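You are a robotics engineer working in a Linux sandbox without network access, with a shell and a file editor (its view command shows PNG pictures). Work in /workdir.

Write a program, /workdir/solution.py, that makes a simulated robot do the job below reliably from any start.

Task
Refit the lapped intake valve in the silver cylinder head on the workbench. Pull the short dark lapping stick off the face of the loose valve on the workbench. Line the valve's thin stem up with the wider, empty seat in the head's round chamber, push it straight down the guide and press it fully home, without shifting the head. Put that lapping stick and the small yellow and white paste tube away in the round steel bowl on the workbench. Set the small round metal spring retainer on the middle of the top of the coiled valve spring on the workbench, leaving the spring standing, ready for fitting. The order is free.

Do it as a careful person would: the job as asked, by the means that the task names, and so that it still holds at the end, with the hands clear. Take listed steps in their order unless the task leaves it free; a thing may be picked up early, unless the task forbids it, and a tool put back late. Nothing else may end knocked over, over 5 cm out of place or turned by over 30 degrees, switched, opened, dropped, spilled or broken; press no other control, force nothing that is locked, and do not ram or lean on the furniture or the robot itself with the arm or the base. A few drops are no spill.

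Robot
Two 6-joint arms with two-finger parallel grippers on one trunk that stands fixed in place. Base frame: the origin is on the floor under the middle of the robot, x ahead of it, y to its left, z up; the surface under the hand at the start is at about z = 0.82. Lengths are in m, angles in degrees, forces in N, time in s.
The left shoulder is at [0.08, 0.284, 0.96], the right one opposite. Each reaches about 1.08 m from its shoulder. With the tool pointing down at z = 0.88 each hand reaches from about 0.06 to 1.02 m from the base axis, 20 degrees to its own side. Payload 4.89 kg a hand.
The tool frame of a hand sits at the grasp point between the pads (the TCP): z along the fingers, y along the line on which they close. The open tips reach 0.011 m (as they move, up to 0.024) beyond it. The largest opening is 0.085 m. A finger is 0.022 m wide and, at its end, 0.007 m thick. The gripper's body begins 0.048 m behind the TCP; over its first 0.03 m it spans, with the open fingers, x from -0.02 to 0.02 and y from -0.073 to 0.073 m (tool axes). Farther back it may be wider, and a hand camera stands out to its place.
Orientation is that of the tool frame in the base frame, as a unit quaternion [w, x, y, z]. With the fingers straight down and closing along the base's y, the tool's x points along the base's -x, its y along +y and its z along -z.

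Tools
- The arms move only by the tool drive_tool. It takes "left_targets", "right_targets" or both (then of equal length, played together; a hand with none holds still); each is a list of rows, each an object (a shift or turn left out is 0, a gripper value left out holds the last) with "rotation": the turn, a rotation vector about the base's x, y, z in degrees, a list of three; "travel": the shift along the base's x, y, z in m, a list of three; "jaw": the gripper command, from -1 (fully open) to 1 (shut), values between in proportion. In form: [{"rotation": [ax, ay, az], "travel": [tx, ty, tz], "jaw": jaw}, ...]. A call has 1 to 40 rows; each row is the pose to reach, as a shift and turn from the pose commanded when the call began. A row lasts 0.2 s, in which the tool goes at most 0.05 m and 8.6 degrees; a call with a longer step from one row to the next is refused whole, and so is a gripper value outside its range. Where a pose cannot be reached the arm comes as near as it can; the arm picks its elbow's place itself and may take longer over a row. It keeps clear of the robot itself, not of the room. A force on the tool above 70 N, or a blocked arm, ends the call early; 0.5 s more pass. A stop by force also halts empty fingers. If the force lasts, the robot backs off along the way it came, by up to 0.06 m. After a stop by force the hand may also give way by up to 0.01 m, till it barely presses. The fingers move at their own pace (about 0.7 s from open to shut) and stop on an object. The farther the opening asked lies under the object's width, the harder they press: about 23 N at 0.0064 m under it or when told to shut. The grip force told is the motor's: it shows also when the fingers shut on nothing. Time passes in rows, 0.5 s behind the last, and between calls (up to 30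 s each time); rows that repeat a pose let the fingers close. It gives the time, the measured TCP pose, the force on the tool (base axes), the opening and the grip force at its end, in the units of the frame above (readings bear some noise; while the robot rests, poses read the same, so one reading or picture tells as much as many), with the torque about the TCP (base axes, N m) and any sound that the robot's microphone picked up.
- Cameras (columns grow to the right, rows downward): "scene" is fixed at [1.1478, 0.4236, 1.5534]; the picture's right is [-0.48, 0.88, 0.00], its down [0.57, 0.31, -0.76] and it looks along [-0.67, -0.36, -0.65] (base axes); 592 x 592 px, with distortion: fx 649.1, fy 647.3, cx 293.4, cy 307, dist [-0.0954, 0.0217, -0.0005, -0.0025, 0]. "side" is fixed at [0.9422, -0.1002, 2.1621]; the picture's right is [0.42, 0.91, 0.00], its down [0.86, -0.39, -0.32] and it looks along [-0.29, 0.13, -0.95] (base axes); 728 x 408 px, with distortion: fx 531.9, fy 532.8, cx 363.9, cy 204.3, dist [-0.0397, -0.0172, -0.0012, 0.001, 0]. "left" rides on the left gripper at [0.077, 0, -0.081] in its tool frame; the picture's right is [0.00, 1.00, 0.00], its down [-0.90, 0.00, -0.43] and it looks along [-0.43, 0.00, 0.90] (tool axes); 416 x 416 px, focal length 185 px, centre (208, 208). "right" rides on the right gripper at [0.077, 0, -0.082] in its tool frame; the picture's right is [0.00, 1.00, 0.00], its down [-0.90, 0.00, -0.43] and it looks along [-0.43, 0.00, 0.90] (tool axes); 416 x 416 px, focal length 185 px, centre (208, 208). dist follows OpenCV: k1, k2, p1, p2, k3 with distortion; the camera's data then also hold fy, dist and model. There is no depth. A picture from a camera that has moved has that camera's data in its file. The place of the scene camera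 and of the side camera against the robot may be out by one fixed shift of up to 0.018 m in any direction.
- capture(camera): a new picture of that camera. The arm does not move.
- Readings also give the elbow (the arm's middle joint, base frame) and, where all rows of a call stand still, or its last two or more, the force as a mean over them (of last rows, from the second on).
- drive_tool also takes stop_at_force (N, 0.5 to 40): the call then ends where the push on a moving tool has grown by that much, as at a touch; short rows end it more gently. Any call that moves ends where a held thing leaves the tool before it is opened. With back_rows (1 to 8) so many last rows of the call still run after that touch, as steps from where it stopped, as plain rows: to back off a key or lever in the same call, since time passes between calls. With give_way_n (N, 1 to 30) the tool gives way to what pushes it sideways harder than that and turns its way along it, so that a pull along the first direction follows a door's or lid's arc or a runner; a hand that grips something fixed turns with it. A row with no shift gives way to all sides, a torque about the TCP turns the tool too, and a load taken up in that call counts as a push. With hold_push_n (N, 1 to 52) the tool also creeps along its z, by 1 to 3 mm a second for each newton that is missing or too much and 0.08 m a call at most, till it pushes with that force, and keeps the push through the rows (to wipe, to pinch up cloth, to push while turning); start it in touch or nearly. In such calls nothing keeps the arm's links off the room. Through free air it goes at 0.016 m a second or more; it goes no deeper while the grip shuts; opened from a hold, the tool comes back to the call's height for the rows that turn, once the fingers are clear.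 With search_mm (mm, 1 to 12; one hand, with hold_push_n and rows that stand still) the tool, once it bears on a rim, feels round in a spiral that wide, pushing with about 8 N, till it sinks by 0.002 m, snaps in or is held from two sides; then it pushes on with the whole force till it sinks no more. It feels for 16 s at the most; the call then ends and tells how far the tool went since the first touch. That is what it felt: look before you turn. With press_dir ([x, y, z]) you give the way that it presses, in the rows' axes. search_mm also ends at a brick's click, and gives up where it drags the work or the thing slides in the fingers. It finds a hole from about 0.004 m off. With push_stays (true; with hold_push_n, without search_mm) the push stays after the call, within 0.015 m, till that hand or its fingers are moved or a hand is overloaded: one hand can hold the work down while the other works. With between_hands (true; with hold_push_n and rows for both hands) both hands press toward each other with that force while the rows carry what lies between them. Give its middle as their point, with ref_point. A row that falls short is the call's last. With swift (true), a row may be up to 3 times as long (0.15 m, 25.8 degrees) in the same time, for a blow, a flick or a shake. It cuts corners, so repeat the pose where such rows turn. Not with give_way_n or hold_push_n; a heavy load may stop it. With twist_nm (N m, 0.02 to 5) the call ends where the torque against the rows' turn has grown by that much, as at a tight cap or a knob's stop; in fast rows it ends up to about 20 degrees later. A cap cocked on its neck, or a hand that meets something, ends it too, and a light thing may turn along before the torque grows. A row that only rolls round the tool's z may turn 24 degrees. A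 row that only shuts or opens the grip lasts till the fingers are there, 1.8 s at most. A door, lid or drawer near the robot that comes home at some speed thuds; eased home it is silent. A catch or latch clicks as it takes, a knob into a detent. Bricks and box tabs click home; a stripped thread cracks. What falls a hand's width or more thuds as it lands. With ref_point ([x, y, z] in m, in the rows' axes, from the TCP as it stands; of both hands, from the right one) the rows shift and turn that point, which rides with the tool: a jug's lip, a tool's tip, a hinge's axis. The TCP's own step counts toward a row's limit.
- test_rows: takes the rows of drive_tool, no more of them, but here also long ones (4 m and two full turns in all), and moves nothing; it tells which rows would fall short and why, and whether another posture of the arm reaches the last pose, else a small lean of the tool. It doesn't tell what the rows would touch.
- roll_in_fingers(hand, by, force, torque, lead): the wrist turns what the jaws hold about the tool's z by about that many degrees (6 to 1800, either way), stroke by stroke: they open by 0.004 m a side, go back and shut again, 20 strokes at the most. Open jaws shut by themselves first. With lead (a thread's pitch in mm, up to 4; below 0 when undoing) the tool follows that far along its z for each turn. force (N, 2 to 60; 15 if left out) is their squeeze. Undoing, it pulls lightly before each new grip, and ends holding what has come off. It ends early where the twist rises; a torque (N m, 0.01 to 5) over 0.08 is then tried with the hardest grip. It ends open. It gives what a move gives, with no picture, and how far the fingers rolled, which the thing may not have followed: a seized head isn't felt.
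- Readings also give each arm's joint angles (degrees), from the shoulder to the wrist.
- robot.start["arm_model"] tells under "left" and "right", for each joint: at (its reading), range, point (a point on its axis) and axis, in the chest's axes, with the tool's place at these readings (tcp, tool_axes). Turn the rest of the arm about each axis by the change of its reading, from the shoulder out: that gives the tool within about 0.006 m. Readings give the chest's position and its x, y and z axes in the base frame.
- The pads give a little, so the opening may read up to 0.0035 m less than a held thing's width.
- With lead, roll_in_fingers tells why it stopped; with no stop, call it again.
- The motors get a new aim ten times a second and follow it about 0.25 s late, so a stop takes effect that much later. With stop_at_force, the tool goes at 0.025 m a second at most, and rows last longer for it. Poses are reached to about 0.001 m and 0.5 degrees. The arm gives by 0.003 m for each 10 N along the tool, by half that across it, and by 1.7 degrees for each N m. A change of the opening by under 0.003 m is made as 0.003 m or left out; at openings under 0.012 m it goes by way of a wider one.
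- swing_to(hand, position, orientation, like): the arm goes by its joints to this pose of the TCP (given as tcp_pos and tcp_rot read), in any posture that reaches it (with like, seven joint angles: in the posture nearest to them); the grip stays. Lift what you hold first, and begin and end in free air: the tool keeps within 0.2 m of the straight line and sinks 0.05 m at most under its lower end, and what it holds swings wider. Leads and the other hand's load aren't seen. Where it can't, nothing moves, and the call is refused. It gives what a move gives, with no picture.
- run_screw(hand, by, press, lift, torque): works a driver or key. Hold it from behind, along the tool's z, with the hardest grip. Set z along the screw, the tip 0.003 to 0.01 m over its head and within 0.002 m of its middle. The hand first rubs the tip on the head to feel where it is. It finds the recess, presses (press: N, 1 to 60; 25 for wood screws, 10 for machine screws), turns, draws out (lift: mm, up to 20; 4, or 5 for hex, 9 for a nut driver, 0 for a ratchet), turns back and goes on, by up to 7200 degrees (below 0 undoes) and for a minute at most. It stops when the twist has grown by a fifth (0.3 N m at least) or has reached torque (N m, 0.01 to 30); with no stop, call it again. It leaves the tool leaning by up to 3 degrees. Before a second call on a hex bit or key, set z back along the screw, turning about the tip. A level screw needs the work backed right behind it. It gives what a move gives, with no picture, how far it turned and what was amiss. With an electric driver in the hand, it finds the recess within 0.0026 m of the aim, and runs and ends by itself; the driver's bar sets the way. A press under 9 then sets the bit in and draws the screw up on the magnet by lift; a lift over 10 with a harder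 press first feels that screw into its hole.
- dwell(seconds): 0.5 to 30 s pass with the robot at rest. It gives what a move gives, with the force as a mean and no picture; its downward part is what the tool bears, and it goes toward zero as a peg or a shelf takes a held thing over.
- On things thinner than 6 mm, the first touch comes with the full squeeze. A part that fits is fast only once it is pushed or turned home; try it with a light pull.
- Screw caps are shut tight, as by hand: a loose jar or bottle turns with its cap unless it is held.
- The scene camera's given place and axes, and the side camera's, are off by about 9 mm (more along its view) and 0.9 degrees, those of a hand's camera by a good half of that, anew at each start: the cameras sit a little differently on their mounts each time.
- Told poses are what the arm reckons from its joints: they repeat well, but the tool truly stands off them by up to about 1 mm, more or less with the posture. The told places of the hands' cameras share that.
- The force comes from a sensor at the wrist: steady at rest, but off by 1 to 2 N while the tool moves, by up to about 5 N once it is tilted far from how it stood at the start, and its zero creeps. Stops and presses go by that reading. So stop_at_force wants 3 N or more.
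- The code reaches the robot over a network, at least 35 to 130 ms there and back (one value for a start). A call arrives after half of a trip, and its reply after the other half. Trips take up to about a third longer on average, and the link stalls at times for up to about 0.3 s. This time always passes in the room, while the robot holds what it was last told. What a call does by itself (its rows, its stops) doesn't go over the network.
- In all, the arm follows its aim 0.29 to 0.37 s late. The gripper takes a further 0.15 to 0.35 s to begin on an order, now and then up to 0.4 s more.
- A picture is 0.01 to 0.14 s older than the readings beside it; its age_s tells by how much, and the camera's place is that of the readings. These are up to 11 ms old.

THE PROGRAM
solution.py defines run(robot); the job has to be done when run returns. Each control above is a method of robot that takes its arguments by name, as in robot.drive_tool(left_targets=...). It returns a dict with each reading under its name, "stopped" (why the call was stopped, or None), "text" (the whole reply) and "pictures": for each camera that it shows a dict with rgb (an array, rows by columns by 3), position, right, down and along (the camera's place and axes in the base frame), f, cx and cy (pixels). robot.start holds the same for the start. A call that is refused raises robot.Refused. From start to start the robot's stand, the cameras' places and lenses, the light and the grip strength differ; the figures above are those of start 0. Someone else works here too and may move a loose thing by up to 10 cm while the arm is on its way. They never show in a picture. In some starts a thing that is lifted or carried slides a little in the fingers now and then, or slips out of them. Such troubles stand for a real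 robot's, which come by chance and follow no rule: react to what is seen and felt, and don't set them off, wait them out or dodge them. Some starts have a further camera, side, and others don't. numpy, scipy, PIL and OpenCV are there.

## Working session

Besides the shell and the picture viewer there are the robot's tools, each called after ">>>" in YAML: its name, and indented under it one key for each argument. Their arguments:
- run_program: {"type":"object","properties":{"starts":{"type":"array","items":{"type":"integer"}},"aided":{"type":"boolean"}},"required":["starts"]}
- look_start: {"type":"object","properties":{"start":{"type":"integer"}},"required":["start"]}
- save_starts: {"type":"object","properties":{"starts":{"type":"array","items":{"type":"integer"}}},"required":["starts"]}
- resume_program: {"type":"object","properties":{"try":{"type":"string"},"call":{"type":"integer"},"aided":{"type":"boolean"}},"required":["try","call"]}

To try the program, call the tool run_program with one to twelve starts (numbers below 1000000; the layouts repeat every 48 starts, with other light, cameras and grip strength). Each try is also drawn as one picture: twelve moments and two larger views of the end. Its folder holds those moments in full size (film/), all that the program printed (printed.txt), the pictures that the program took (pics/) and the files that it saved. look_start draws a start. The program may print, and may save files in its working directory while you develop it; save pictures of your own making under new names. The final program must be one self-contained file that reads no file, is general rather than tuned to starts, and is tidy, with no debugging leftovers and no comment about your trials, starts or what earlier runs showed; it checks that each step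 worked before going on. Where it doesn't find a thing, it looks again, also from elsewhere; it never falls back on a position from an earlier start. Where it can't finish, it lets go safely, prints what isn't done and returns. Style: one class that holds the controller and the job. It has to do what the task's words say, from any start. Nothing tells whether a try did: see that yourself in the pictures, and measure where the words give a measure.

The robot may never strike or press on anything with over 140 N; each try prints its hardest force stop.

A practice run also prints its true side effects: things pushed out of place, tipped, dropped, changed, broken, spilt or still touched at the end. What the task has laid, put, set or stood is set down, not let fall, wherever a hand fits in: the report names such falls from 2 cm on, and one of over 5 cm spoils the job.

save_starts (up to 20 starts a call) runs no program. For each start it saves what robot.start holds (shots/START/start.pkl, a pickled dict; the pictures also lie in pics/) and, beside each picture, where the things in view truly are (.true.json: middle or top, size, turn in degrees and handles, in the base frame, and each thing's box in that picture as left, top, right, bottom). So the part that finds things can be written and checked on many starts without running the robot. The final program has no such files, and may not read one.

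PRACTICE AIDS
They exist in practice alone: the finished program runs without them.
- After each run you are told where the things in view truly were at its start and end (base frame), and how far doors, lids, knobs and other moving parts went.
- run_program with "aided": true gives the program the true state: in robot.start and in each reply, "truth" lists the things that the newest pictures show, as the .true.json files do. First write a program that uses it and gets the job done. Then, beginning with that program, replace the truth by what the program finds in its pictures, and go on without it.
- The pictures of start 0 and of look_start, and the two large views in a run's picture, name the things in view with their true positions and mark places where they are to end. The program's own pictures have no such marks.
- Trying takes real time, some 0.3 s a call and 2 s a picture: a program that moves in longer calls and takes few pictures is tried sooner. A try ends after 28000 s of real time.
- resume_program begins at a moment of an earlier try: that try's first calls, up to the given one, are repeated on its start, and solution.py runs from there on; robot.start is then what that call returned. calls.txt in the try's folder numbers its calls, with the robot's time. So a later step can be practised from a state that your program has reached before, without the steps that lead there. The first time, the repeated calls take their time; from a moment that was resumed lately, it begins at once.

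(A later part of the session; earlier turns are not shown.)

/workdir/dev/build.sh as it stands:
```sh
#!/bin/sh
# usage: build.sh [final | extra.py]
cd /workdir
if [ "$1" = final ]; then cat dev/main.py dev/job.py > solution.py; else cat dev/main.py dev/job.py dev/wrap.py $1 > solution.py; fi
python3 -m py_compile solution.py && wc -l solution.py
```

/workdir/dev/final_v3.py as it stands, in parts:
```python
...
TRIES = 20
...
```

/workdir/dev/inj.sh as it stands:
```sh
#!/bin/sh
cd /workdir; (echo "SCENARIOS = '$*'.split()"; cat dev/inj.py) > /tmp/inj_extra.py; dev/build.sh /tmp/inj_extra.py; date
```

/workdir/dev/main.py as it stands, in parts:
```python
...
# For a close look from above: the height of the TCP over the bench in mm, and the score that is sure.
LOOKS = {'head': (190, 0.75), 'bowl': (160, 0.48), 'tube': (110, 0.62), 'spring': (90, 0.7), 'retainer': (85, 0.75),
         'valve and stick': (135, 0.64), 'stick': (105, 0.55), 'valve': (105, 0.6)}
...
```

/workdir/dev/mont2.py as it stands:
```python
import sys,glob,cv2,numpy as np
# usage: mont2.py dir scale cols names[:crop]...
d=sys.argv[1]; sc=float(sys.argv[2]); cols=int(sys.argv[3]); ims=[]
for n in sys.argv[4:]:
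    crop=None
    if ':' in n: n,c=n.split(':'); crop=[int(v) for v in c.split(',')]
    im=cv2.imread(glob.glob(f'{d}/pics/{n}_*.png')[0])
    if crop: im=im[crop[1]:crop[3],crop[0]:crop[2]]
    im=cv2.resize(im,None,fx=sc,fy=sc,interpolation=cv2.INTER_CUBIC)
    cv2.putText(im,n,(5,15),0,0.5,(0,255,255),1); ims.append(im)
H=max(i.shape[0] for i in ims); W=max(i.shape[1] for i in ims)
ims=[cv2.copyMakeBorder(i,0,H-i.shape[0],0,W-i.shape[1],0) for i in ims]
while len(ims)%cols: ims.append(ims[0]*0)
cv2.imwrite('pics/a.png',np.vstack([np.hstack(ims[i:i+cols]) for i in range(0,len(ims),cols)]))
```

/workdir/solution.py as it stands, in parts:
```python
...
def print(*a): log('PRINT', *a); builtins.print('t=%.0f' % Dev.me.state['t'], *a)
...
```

```bash
cd /workdir; f=runs/031_start153609/log.txt; n=$(grep -n "^measure_stem" $f | head -1 | cut -d: -f1); m=$(grep -n "slipped out of the right" $f | head -1 | cut -d: -f1); sed -n "$n,${m}p" $f | grep -vE "park|pic |rise<feel|TEXT" | cut -c1-135 | awk 'NR<26 || NR>52' | head -50; echo; grep -E "spot|found|^find" runs/031_start110016/log.txt | awk '/^find/{f=1} f' | cut -c1-120 | head -40
```

```text
measure_stem
   #168 t=390 R [517.7 147.6 892.2] yaw -100 lean 45 e [0. 0. 0.] F [-0.1, -0.3, -1.1] w 24.4  measure_stem<g
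      fit measure_stem 0.90 d [0.5 2.  0. ] rot [-0.   0.  -1.2]
   #172 t=401 R [517.5 147.8 891.9] yaw -160 lean 45 e [-0.2  0.2 -0.3] F [-0.3, 0.2, -1.5] w 24.4  measure_stem<g
      fit measure_stem 0.86 d [1.  1.9 0. ] rot [ 0.   0.  -1.8]
   #176 t=410 R [517.8 147.1 892.1] yaw -10 lean 45 e [ 0.1 -0.5 -0.1] F [-0.2, 0.1, -2.0] w 24.4  measure_stem<g
      fit measure_stem 0.88 d [0.3 2.1 0. ] rot [ 0.   0.  -0.3]
   #179 t=413 L [536.2 252.2 931. ] yaw -100 lean 45 e [-0.1 -0.4 -0.4] F [-1.9, 1.5, -1.5] w 29.9  back_off<measure_stem
   face [-0.4 -0.  17.9] tip [ 0.7  0.3 85.9]
insert
   #182 t=422 R [ 517.4  147.1 1012. ] yaw -10 lean 45 e [-0.4  0.   1.1] F [0.1, -0.1, -2.1] w 24.4  travel<insert
   #183 t=426 R [ 623.2  -58.3 1010.1] yaw 0 lean 1 e [ 0.2 -0.1 -0.8] F [1.1, 0.3, -0.2] w 24.4  travel<insert
      fit <genexpr> 0.82 d [ 0.  -0.1  0. ] rot [ 0.   0.  -0.2]
      fit allow_for_sliding 0.81 d [1.4 0.8 1.1] rot [ 0.   1.2 -0.7]
   #186 t=428 R [ 623.8  -58.3 1011.7] yaw 0 lean 1 e [ 0.8 -0.   0.8] F [0.9, 0.0, -0.8] w 24.4  insert<g
   #187 t=432 R [622.3 -57.9 967.5] yaw 0 lean 1 e [-0.7  0.4 -0.4] F [1.0, -0.3, -0.3] w 24.4  feel_for_guide<insert
   #188 t=432 R [623.4 -58.2 967.8] yaw 0 lean 1 e [ 0.4  0.1 -0.1] F [1.1, -0.3, 0.2] w 24.4  feel_for_guide<insert
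   #189 t=434 R [623.3 -58.  966. ] yaw 0 lean 1 e [ 0.3  0.3 10.1] F [1.3, 0.2, 0.4] w 24.4 TOUCH feel_for_guide<insert
   #191 t=436 R [622.  -59.3 967.7] yaw -0 lean 1 e [-0.4 -0.6 -0.2] F [0.8, -0.5, -0.2] w 24.4  feel_for_guide<insert
   #192 t=438 R [622.1 -59.4 966.1] yaw -0 lean 1 e [-0.3 -0.7 10.2] F [1.0, -0.2, 0.5] w 24.4 TOUCH feel_for_guide<insert
   #194 t=440 R [622.4 -57.  968.5] yaw -0 lean 1 e [0.  0.3 0.6] F [1.3, -0.1, -0.5] w 24.4  feel_for_guide<insert
   #195 t=442 R [622.3 -57.  966.1] yaw 0 lean 1 e [-0.1  0.3 10.2] F [1.4, -0.3, 0.4] w 24.4 TOUCH feel_for_guide<insert
   #197 t=444 R [624.  -59.7 967.8] yaw 0 lean 1 e [ 0.2 -0.4 -0.1] F [0.9, -0.7, -0.4] w 24.4  feel_for_guide<insert
   #198 t=446 R [623.9 -59.5 965.9] yaw 0 lean 1 e [ 0.1 -0.2 10. ] F [0.9, -0.2, 0.3] w 24.4 TOUCH feel_for_guide<insert
   #200 t=448 R [624.5 -57.5 967.7] yaw 0 lean 1 e [ 0.5 -0.4 -0.2] F [0.9, -0.5, -0.5] w 24.4  feel_for_guide<insert
   #242 t=501 R [622.1 -61.5 967.8] yaw 0 lean 1 e [-0.3 -0.4 -0.1] F [0.6, 0.4, -0.4] w 24.4  feel_for_guide<insert
   #243 t=502 R [622.2 -61.6 965.9] yaw 0 lean 1 e [-0.2 -0.5 10. ] F [0.8, 0.4, 0.2] w 24.4 TOUCH feel_for_guide<insert
   #245 t=504 R [620.7 -57.  967.7] yaw -0 lean 1 e [ 0.1 -0.5 -0.2] F [0.9, -0.6, -0.5] w 24.4  feel_for_guide<insert
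   #246 t=506 R [620.9 -57.2 966. ] yaw -0 lean 1 e [ 0.3 -0.7 10.1] F [1.1, 0.3, 0.6] w 24.4 TOUCH feel_for_guide<insert
   #248 t=509 R [ 623.4  -58.2 1010.4] yaw 0 lean 1 e [ 0.4  0.1 -0.5] F [1.3, -0.6, -0.8] w 24.4  insert<g
PRINT Trouble: the stem does not go down the guide.
clear_hands
fit_valve valve
meeting
   at [420. -80. 853.] yaw 155
   #249 t=514 R [ 414.8  -90.9 1011.5] yaw -115 lean 45 e [0.  0.3 0.6] F [0.0, -0.6, -2.0] w 24.4  travel<fit_valve
   #251 t=521 R [414.6 -91.5 890.1] yaw -115 lean 45 e [-0.2 -0.3 -0.3] F [-0.4, -0.6, -2.4] w 24.4  travel<fit_valve
   #252 t=525 L [ 468.4   23.7 1031.6] yaw -115 lean 45 e [-0.  -0.1 -0.8] F [-1.7, 1.7, -1.1] w 29.9  travel<approach
   #253 t=529 L [468.4  23.5 953.9] yaw -115 lean 45 e [-0.  -0.3  0.9] F [-1.8, 1.8, -1.4] w 29.9  travel<approach
   #254 t=531 L [444.5 -27.1 896.2] yaw -115 lean 45 e [-0.   0.3 -0.2] F [-1.3, 1.9, -1.1] w 29.9  approach<fit_valve
measure_stem
   #255 t=532 R [414.6 -91.5 890. ] yaw -115 lean 45 e [0.  0.1 0. ] F [-0.6, -0.4, -2.1] w 24.4  measure_stem<g
      fit measure_stem 0.90 d [ 0.4  2.1 -0. ] rot [0.  0.  1.8]
PRINT Trouble: the valve slipped out of the right hand.

find head right
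      spot head 21 1.12 [622.6 -57.5 910. ] yaw 15 | 0.39 [636.5 -65.6 910. ] yaw -73
   found head [622.6 -57.5 910. ] yaw 15
find bowl right
      spot bowl 22 0.74 [829.3  59.4 880. ] yaw 0
   found bowl [829.3  59.4 880. ] yaw 0
find spring left
      spot spring 23 0.67 [549.8 280.2 856. ] yaw 0 | 0.52 [548.4 280.5 856. ] yaw 0
      spot spring 24 0.61 [632.6 -64.  856. ] yaw 0 | 0.56 [627.7 -10.2 856. ] yaw 0
      spot spring 25 0.50 [909.2  41.  856. ] yaw 0 | 0.50 [909.2  41.  856. ] yaw 0
      spot spring 26 0.59 [871.9 101.5 856. ] yaw 0 | 0.59 [871.9 101.5 856. ] yaw 0
      spot spring 27 0.45 [865.7  96.2 856. ] yaw 0 | 0.29 [863.2  99.6 856. ] yaw 0
      spot spring 29 0.54 [626.2 -96.2 856. ] yaw 0 | 0.37 [ 599.3 -121.3  856. ] yaw 0
      spot spring 31 0.31 [687.2 119.6 856. ] yaw 0 | 0.26 [676.3 169.7 856. ] yaw 0
      spot spring 32 0.43 [672.8 104.2 856. ] yaw 0 | 0.37 [711.1 155.  856. ] yaw 0
      spot spring 34 0.87 [550.1 279.9 856. ] yaw 0 | 0.34 [656.5 356.3 856. ] yaw 0
      spot spring 35 0.94 [549.9 279.8 856. ] yaw 0 | 0.40 [557.9 294.8 856. ] yaw 0
   found spring [549.9 279.8 856. ] yaw 0
find tube right
      spot tube 36 0.94 [ 529.1 -219.7  830. ] yaw 179 | 0.36 [ 525.6 -262.6  830. ] yaw -99
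   found tube [ 529.1 -219.7  830. ] yaw 179
find bowl right
      spot bowl 39 0.69 [829.   59.6 880. ] yaw 0
   found bowl [829.   59.6 880. ] yaw 0
find valve and stick left
      spot valve and stick 40 0.87 [616.1  88.5 832.3] yaw 159 | 0.28 [548.5 114.6 832.5] yaw -22
   found valve and stick [616.1  88.5 832.3] yaw 159
find bowl right
      spot bowl 44 0.78 [829.7  58.  880. ] yaw 0
   found bowl [829.7  58.  880. ] yaw 0
find head right
      spot head 52 1.11 [622.5 -57.5 910. ] yaw 15 | 0.35 [636.4 -65.7 910. ] yaw -73
   found head [622.5 -57.5 910. ] yaw 15
      spot retainer 53 0.40 [549.5 279.9 858. ] yaw 0 | 0.36 [552.6 283.6 858. ] yaw 0
find spring left
      spot spring 54 0.92 [550.  279.8 856. ] yaw 0 | 0.40 [557.5 295.2 856. ] yaw 0
   found spring [550.  279.8 856. ] yaw 0
find retainer left
      spot retainer 55 1.11 [430.  239.8 822. ] yaw 0 | 0.88 [430.2 239.8 822. ] yaw 0
   found retainer [430.  239.8 822. ] yaw 0
```

```bash
cd /workdir; f=runs/031_start153609/log.txt; grep -E "TOUCH feel|face \[|allow_for|found head|TOUCH insert|feel_for_guide<insert" $f | grep -E "TOUCH|face|allow|found" | cut -c1-100 | awk '{$1=$1};1' | sed 's/yaw.*e \[/e [/' | head -40; for d in runs/031* runs/030* runs/029*; do echo -n "$(basename $d):"; awk '/^insert/{n=0;f=1} f&&/TOUCH feel/{n++} /^press_home|PRINT/{if(f)printf " %d",n; f=0}' $d/log.txt; echo -n "; "; done
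```

```text
found head [623.6 -58.3 910. ] yaw 15
face [-0.4 -0. 17.9] tip [ 0.7 0.3 85.9]
fit allow_for_sliding 0.81 d [1.4 0.8 1.1] rot [ 0. 1.2 -0.7]
#189 t=434 R [623.3 -58. 966. ] e [ 0.3 0.3 10.1] F [1.3, 0.2, 0.4] w 24.4 TOUCH f
#192 t=438 R [622.1 -59.4 966.1] e [-0.3 -0.7 10.2] F [1.0, -0.2, 0.5] w 24.4 TOUCH
#195 t=442 R [622.3 -57. 966.1] e [-0.1 0.3 10.2] F [1.4, -0.3, 0.4] w 24.4 TOUCH
#198 t=446 R [623.9 -59.5 965.9] e [ 0.1 -0.2 10. ] F [0.9, -0.2, 0.3] w 24.4 TOUCH
#201 t=450 R [623.5 -57.4 966. ] e [-0.5 -0.3 10.1] F [1.2, -0.9, -0.8] w 24.4 TOUCH
#204 t=453 R [623.1 -60.9 965.7] e [ 0.1 -1. 9.8] F [0.8, 0.0, 0.2] w 24.4 TOUCH
#207 t=457 R [621.4 -58.3 966. ] e [ 0.2 -0. 10.1] F [0.9, -0.6, 0.0] w 24.4 TOUCH
#210 t=460 R [625. -57.9 965.8] e [ 0.2 -0.2 9.9] F [0.8, 0.1, 0.5] w 24.4 TOUCH
#213 t=464 R [622.1 -59.3 965.8] e [0.1 0.6 9.9] F [0.9, -0.3, -0.1] w 24.4 TOUCH fe
#216 t=468 R [621.5 -57.3 965.9] e [ 0.1 -0.6 10. ] F [1.2, -0.5, -0.2] w 24.4 TOUC
#219 t=472 R [624.7 -59.5 966.1] e [-0.3 0.2 10.2] F [0.4, -0.3, 0.7] w 24.4 TOUCH
#222 t=476 R [622.6 -55.3 965.7] e [-0.2 0.6 9.8] F [0.6, -0.7, 0.3] w 24.4 TOUCH
#225 t=480 R [624.7 -57.1 966. ] e [-0.5 -0. 10.1] F [0.8, -0.3, 0.1] w 24.4 TOUCH
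#228 t=483 R [621.2 -59.9 965.9] e [ 0.2 -0. 10. ] F [0.7, -0.4, 0.3] w 24.4 TOUCH
#231 t=487 R [620.8 -57.8 965.9] e [ 0.4 0.1 10. ] F [0.8, 0.3, 0.3] w 24.4 TOUCH
#234 t=491 R [623.3 -59. 966. ] e [ 0.1 -0.1 10.1] F [1.5, -0.4, 0.3] w 24.4 TOUCH
#237 t=495 R [625.5 -58.3 966. ] e [-0.1 -0. 10.1] F [0.8, 0.2, 0.8] w 24.4 TOUCH f
#240 t=499 R [622.7 -57.4 965.8] e [-0.1 0.5 9.9] F [1.0, 0.2, 0.5] w 24.4 TOUCH
#243 t=502 R [622.2 -61.6 965.9] e [-0.2 -0.5 10. ] F [0.8, 0.4, 0.2] w 24.4 TOUCH f
#246 t=506 R [620.9 -57.2 966. ] e [ 0.3 -0.7 10.1] F [1.1, 0.3, 0.6] w 24.4 TOUCH
found head [623.5 -58.3 910. ] yaw 15
face [ 0.9 -0.2 17.6] tip [-0.8 0.7 85.6]
fit allow_for_sliding 0.57 d [-0.3 0.1 2.4] rot [0. 1.2 0.4]
#321 t=660 R [624.3 -58.1 965.2] e [-0.6 -0.2 9.6] F [1.0, -0.3, 0.8] w 24.9 TOUCH
#325 t=669 R [625.2 -57.7 935. ] e [-0.2 0.3 5.4] F [1.1, 0.1, 2.0] w 24.9 TOUCH i
found head [623.4 -58.1 910. ] yaw 15
031_start110016: 1; 031_start115201: 6; 031_start120002: 0; 031_start124803: 0; 031_start129604: 0; 031_start134405: 0; 031_start139206: 0 0 1; 031_start144007: 1; 031_start148808: 0; 031_start153609: 20 1; 031_start158410: 0; 031_start163211: 0; 030_start14422: 0; 030_start26: 0; 030_start28835: 2; 030_start42: 0; 030_start43246: 0 0; 030_start4807: 1; 030_start57627: 1; 030_start67216: 0; 029_start0: 0; 029_start1: 0 0; 029_start2: 1; 029_start3: 0 0; 029_start4: 0 0; 029_start5: 0; 
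```

```bash
cd /workdir; grep -B3 -A1 -E "pic 0(23|35) " runs/031_start110016/log.txt | cut -c1-130; python3 dev/mont2.py runs/031_start110016 2 2 2>/dev/null; cat dev/mont.py | head -20
```

```text
   #84 t=208 R [ 399.3 -499.1 1149.4] yaw 0 lean 0 e [-0.7  0.9 -0.6] F [0.3, 1.1, 0.0] w 85.2  travel<park
   #85 t=211 L [ 588.7  212.8 1059.4] yaw -60 lean 0 e [ 0.  -0.2 -0.5] F [0.3, 0.9, -0.6] w 85.2  travel<look_down
   #87 t=218 L [589.  213.5 910.6] yaw -60 lean 0 e [0.3 0.5 0.6] F [0.4, 0.2, -0.3] w 85.2  travel<look_down
      pic 023 left
      spot spring 23 0.67 [549.8 280.2 856. ] yaw 0 | 0.52 [548.4 280.5 856. ] yaw 0
--
   #140 t=320 L [ 627.1  330.  1059.9] yaw -0 lean 0 e [ 0.1 -0.2  0.3] F [0.1, 0.5, -0.8] w 85.2  travel<look_down
   #141 t=322 L [ 626.8  279.8 1059.9] yaw 0 lean 0 e [-0.3 -0.1  0.3] F [0.4, 0.1, -1.1] w 85.2  travel<look_down
   #143 t=329 L [627.2 279.8 910.3] yaw -0 lean 0 e [ 0.1 -0.1  0.3] F [0.7, 0.2, -0.9] w 85.2  travel<look_down
      pic 035 left
      spot spring 35 0.94 [549.9 279.8 856. ] yaw 0 | 0.40 [557.9 294.8 856. ] yaw 0
import sys,pickle,cv2,numpy as np
# usage: mont.py dir scale cols names...
d=sys.argv[1]; sc=float(sys.argv[2]); cols=int(sys.argv[3]); ims=[]
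for n in sys.argv[4:]:
    crop=None
    if ':' in n: n,c=n.split(':'); crop=[int(v) for v in c.split(',')]
    im=pickle.load(open(f'{d}/{n}.pkl','rb'))['rgb'][...,::-1].copy()
    if crop: im=im[crop[1]:crop[3],crop[0]:crop[2]]
    im=cv2.resize(im,None,fx=sc,fy=sc,interpolation=cv2.INTER_CUBIC)
    cv2.putText(im,n,(5,15),0,0.5,(0,255,255),1); ims.append(im)
H=max(i.shape[0] for i in ims); W=max(i.shape[1] for i in ims)
ims=[cv2.copyMakeBorder(i,0,H-i.shape[0],0,W-i.shape[1],0) for i in ims]
while len(ims)%cols: ims.append(ims[0]*0)
cv2.imwrite('pics/a.png',np.vstack([np.hstack(ims[i:i+cols]) for i in range(0,len(ims),cols)]))
```

```bash
cd /workdir; python3 dev/mont.py runs/031_start110016 6 3 023:168,80,248,160 035:168,80,248,160 054:168,80,248,160; for d in runs/031* runs/030* runs/029*; do awk '/^find spring/{f=1;next} f&&/t=.*look_down/{y=$0; sub(/.*yaw /,"",y); sub(/ lean.*/,"",y)} f&&/spot spring/{printf "%s@%s ", $4, y; f=0}' $d/log.txt; echo -n "; "; done
```

```text
0.67@-60 0.92@0 ; 0.71@-90 0.94@-0 ; 0.71@-60 0.71@-60 ; 0.74@-60 0.93@0 ; 0.70@-90 0.87@-0 ; 0.66@-60 0.86@-0 ; 0.75@-60 0.95@0 ; 0.88@-30 0.96@0 ; 0.70@-60 0.93@-0 0.94@0 ; 0.93@-90 0.94@0 ; 0.62@-90 0.92@0 ; 0.72@-60 0.84@-30 ; 0.76@-90 1.00@-0 0.99@-0 ; 0.76@-60 0.95@-0 ; 0.70@-60 0.80@-30 ; 0.77@-60 0.95@0 ; 0.83@-60 0.95@-0 0.95@0 ; 0.68@-90 0.93@0 ; 0.73@-60 0.83@-30 ; 0.70@-90 0.97@0 0.55@-0 ; 0.77@-90 ; 0.66@-90 ; 0.66@-60 ; 0.87@-90 ; 0.66@-90 ; 0.87@-60 ; 
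```

View /workdir/pics/a.png

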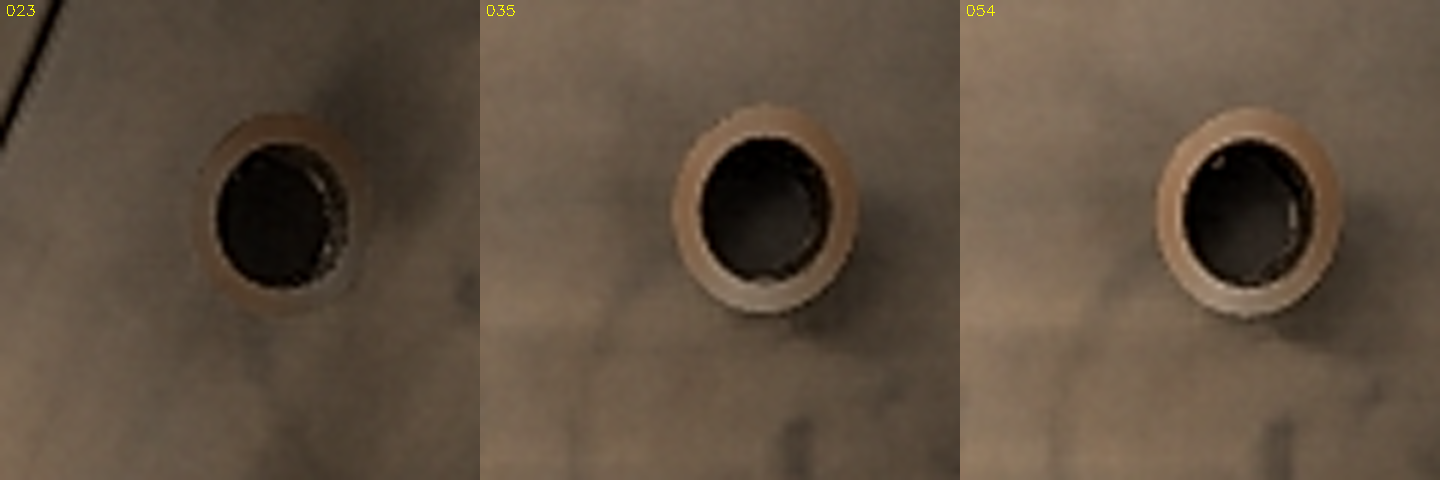

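```bash
cd /workdir; ls runs/031_start110016 | grep -v pkl; for f in runs/*/log.txt; do awk -v f=$f '/PRINT Trouble: (the (tube|stick) slipped|injected drop of the (tube|stick))/{s=$0; n=0; on=1} on{n++} on&&/^(pick_up|take)/{on=0} on&&/-> True/{print f, s; on=0}' $f; done | cut -c1-120
```

```text
calls.txt
film
film.png
log.txt
pics
printed.txt
solution.py
state.pk
runs/012_start8/log.txt PRINT Trouble: the stick slipped out of the right hand.
runs/019_start0/log.txt PRINT Trouble: injected drop of the stick.
runs/019_start1/log.txt PRINT Trouble: injected drop of the stick.
runs/019_start2/log.txt PRINT Trouble: injected drop of the tube.
runs/019_start2/log.txt PRINT Trouble: injected drop of the tube.
runs/019_start3/log.txt PRINT Trouble: injected drop of the tube.
runs/019_start4/log.txt PRINT Trouble: injected drop of the stick.
runs/019_start5/log.txt PRINT Trouble: injected drop of the tube.
runs/019_start6/log.txt PRINT Trouble: injected drop of the tube.
runs/019_start7/log.txt PRINT Trouble: injected drop of the tube.
runs/021_start18/log.txt PRINT Trouble: the tube slipped out of the right hand.
```

```bash
cd /workdir; sed -i "s/'spring': (90, 0.7)/'spring': (90, 0.66)/" dev/main.py; awk 'length>120' dev/main.py dev/job.py; grep -n "^LOOKS" -A2 dev/main.py; dev/inj.sh tube_in
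```

```text
187:LOOKS = {'head': (190, 0.75), 'bowl': (160, 0.48), 'tube': (110, 0.62), 'spring': (90, 0.66), 'retainer': (85, 0.75),
188-         'valve and stick': (135, 0.64), 'stick': (105, 0.55), 'valve': (105, 0.6)}
189-# The shares of that score at which a sighting is worth a look, and at which it will do for want of a better.
1519 solution.py
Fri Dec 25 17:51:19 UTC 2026
```

>>> run_program:
  starts: [0,2]

```text
start 0: the program ran to its end; ended at 258 s after 113 calls; force stops 0; side effects: none; picture: runs/032_start0/film.png
truly, at the start (base frame, m): intake valve middle [0.585, 0.1, 0.835], turned -136.0 degrees; intake valve guide top [0.624, -0.058, 0.834], turned 15.0 degrees; lapping stick middle [0.648, 0.076, 0.829], turned -136.0 degrees; steel wash bowl middle [0.83, 0.06, 0.85], turned -90.0 degrees; valve paste tube middle [0.529, -0.22, 0.829], turned 10.0 degrees; spring retainer middle [0.43, 0.24, 0.823], turned -90.0 degrees; valve spring middle [0.55, 0.28, 0.838], turned -90.0 degrees; exhaust valve middle [0.63, -0.083, 0.867], turned 15.0 degrees; cylinder head middle [0.615, -0.069, 0.865], turned 15.0 degrees; tube cap middle [0.499, -0.22, 0.83], turned 10.0 degrees; wire brush middle [0.658, -0.309, 0.828], turned -110.0 degrees; cotton rag middle [0.578, 0.476, 0.821], its own corners [[0.47, 0.583, 0.822], [0.471, 0.367, 0.822], [0.689, 0.368, 0.821], [0.685, 0.588, 0.822]], 98% lying open; steel valve tray middle [0.75, 0.26, 0.842], turned -84.0 degrees
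truly, at the end (base frame, m): intake valve middle [0.585, 0.1, 0.835], turned -136.0 degrees; lapping stick middle [0.648, 0.076, 0.829], turned -136.0 degrees; steel wash bowl middle [0.831, 0.059, 0.85], turned -90.0 degrees; valve paste tube middle [0.825, 0.078, 0.833], turned -128.0 degrees; spring retainer middle [0.43, 0.24, 0.823], turned -90.0 degrees; valve spring middle [0.55, 0.28, 0.838], turned -90.0 degrees; bottle cap middle [0.35, -0.7, 1.019], turned -90.0 degrees; labelled petrol bottle middle [0.35, -0.7, 0.921], turned -90.0 degrees; paint brush middle [0.55, -0.58, 0.827], turned -70.0 degrees; cotton rag middle [0.578, 0.476, 0.821], its own corners [[0.47, 0.583, 0.822], [0.471, 0.367, 0.822], [0.689, 0.368, 0.821], [0.685, 0.588, 0.822]], 98% lying open; wire brush middle [0.658, -0.309, 0.828], turned -110.0 degrees
truly, parts that move: left workbench drawer slides from 0 (shut) to 320 (open) mm: 0 at the start, 0 to 0 on the way, 0 at the end
scenario tube_in
t=241 Trouble: injected drop of the tube.
t=258 All is done.

start 2: the program ran to its end; ended at 258 s after 114 calls; force stops 0; side effects: bench paste tube was dropped, not set down; valve paste tube was let fall 6 cm into its place; picture: runs/032_start2/film.png
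truly, at the start (base frame, m): intake valve middle [0.585, 0.05, 0.835], turned -136.0 degrees; intake valve guide top [0.624, -0.108, 0.834], turned 15.0 degrees; lapping stick middle [0.648, 0.026, 0.829], turned -136.0 degrees; steel wash bowl middle [0.83, 0.01, 0.85], turned -90.0 degrees; valve paste tube middle [0.529, -0.27, 0.829], turned 10.0 degrees; spring retainer middle [0.43, 0.19, 0.823], turned -90.0 degrees; valve spring middle [0.55, 0.23, 0.838], turned -90.0 degrees; exhaust valve middle [0.63, -0.133, 0.867], turned 15.0 degrees; cylinder head middle [0.615, -0.119, 0.865], turned 15.0 degrees; tube cap middle [0.499, -0.27, 0.83], turned 10.0 degrees; steel valve tray middle [0.75, 0.21, 0.842], turned -84.0 degrees; cotton rag middle [0.578, 0.426, 0.821], its own corners [[0.47, 0.532, 0.822], [0.471, 0.317, 0.822], [0.689, 0.318, 0.821], [0.685, 0.538, 0.822]], 98% lying open; wire brush middle [0.658, -0.359, 0.828], turned -110.0 degrees
truly, at the end (base frame, m): intake valve middle [0.585, 0.05, 0.835], turned -136.0 degrees; intake valve guide top [0.624, -0.108, 0.834], turned 15.0 degrees; lapping stick middle [0.648, 0.026, 0.829], turned -136.0 degrees; steel wash bowl middle [0.83, 0.01, 0.85], turned -90.0 degrees; valve paste tube middle [0.832, 0.029, 0.833], turned -9.0 degrees; spring retainer middle [0.43, 0.19, 0.823], turned -90.0 degrees; valve spring middle [0.55, 0.23, 0.838], turned -90.0 degrees; bottle cap middle [0.35, -0.75, 1.019], turned -90.0 degrees; labelled petrol bottle middle [0.35, -0.75, 0.921], turned -90.0 degrees; cotton rag middle [0.578, 0.426, 0.821], its own corners [[0.47, 0.532, 0.822], [0.471, 0.317, 0.822], [0.689, 0.318, 0.821], [0.685, 0.538, 0.822]], 98% lying open; paint brush middle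 [0.55, -0.63, 0.827], turned -70.0 degrees; wire brush middle [0.658, -0.359, 0.828], turned -110.0 degrees
truly, parts that move: left workbench drawer slides from 0 (shut) to 320 (open) mm: 0 at the start, 0 to 0 on the way, 0 at the end
scenario tube_in
t=242 Trouble: injected drop of the tube.
t=258 All is done.
```

```bash
cd /workdir; dev/build.sh final; cp dev/main.py dev/main_v8.py; cp dev/job.py dev/job_v8.py; cp solution.py dev/final_v4.py; awk 'length>120' solution.py; python3 - <<'E'
import ast,re,collections
src=open('/workdir/solution.py').read(); t=ast.parse(src)
names=set()
for n in ast.walk(t):
    if isinstance(n,(ast.FunctionDef,ast.ClassDef)): names.add(n.name)
    if isinstance(n,ast.Name) and isinstance(n.ctx,ast.Store): names.add(n.id)
    if isinstance(n,ast.Attribute) and isinstance(n.ctx,ast.Store): names.add(n.attr)
c=collections.Counter(re.findall(r'\w+',src))
print([n for n in names if c[n]<2]); print(re.findall(r'open\(|pickle|truth|TRIES',src))
E
diff dev/final_v3.py solution.py | grep '^>' | cut -c3- | sed -n 1,200p | head -95
```

```text
1380 solution.py
['__init__']
[]
# The time in s that a step may take in all, and the least that each try at it counts for.
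PATIENCE, SHORTEST_TRY = 2000, 80
def alike(a, b):
    return apart(a, b) < 0.006 and np.linalg.norm(turn_between(a, b)) < 10 * DEG


STANDING = ring((1, 0, 0), 12.5, DARK, 24, X) + rod(20, 64, 2.2, GREY, 7) + ring((68, 0, 0), 2.3, STEEL, 8, X)
LOOKS = {'head': (190, 0.75), 'bowl': (160, 0.48), 'tube': (110, 0.62), 'spring': (90, 0.66), 'retainer': (85, 0.75),
# The shares of that score at which a sighting is worth a look, and at which it will do for want of a better.
LIKELY, PASSABLE = 0.65, 0.9
def stands(name, pose):
    """Whether this is the valve, and standing on its face."""
    return name == 'valve' and pose[2, 0] > 0.8


    outlines = [STANDING] if stands(name, pose) else OUTLINES[name]
    return max((fit([(view, outline)], pose, spread) for outline in outlines), key=lambda sighting: sighting[1])
    """Poses in which a thing may rest on a level surface, with their scores, the best first."""
    if name == 'valve':
        found += [fit([(view, STANDING)], pose @ spin(Y, -90), (0, 3, 3, 0, 5, 5))
                  for pose in scan(view, ring((0, 0, 0), 12.5, DARK, 24), surface + MM, middle, half, 1)]
        self.loads, self.grips = {}, {}
        self.tried, self.shortfalls = [], {hand: [] for hand in SIDES}
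        """Whether the arm can get to a pose by its model, and has not fallen short of a like one."""
        doubtful = any(alike(pose, other) for other in self.shortfalls[hand])
        return not doubtful and self.route(hand, pose, spare=4) is not None
            self.shortfalls[hand].append(start)
    def inside_head(self, name, place):
        """Whether a thing would have to be inside the head, whose holes look much like small parts."""
        if name == 'head' or 'head' not in self.places:
            return False
        offset = moved(inverse(self.places['head']), middle_of(name, place))[:2] - DECK_MIDDLE
        return np.abs(offset).max() < DECK_HALF + (-0.01 if name in GRASPS else 0.025)

        """The exact pose of a thing near this place, seen from above, and its score as a share of a sure one.
            sightings = spot(view, name, middle, 0.07, surface)
            place, score = next((seen for seen in sightings if not self.inside_head(name, seen[0])), (place, 0))
                break
            if (off := np.linalg.norm((middle_of(name, place) - middle)[:2])) < 0.012:
                if score > sure or off < 0.003:
                    return place, score / sure
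        return place, 0
        """Note where a thing is, and tell which hand has seen it from close by.

        If it is nowhere seen for sure, the best of the places gets a second look.
        """
        best, top = None, 0
            place, share = self.inspect(hand := self.hand_for(guess, favourite), name, guess)
            if share > 1:
                break
            if share > top:
                best, top = place, share
        else:
            if top > PASSABLE:
                place, top = self.inspect(hand := self.hand_for(best, favourite), name, best)
            if top <= PASSABLE:
                raise RuntimeError(f'the {name} was not found')
        self.places[name] = place
        if name in ('head', 'bowl') and name not in self.earlier_views:
            self.keep_view(name)
        return hand
        """Tool poses for taking a thing properly, the plainest first, all with the finger tips off its support.

        A standing valve is taken aslant, so that it can be laid down with the hand leaning the other way.
        """
        if stands(name, place):
            return [place @ shift(0.05) @ spin(X, yaw / DEG) @ spin(Y, 45) @ shift(z=above) @ spin(Y, 180)
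                    for yaw in YAWS]
        return not any(alike(pose, other) for other, _ in self.tried)
        spots = (spots[spots[:, 1] > -0.15] if 'valve' in self.loads[hand] else spots)[:6] + height * MM * Z
        if rest[2, 2] > -0.5:
            rest = upright(0.055 * Z, np.pi) @ spin(Y, 50)
        poses = [pose_of(point, turn(Z * yaw)) @ rest for point in spots for yaw in YAWS + np.pi]
        lowest = [shift(z=-0.03) @ pose for pose in poses]
        index = self.best(hand, lowest, self.gaps(hand, poses))
        self.travel(hand, shift(z=0.03) @ poses[index])
        self.move(hand, lowest[index], pace=0.003, guard=3)
        place, share = self.inspect(hand, 'retainer', spring, spring[2, 3])
        return place if share > 1 and apart(place, spring) < 0.01 else None
        left = dict.fromkeys(steps, PATIENCE if any(self.attempt(self.get_ready) for _ in range(2)) else 0)
        while due := [name for name in steps if left[name] > 0 and not (self.stuck_together and name in PARTED)]:
                spent = self.state['t'] - began
                left[name] -= max(spent, SHORTEST_TRY)
                self.attempt(self.clear_hands, [name for name in due if left[name] > 0 and spent > 0])
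```

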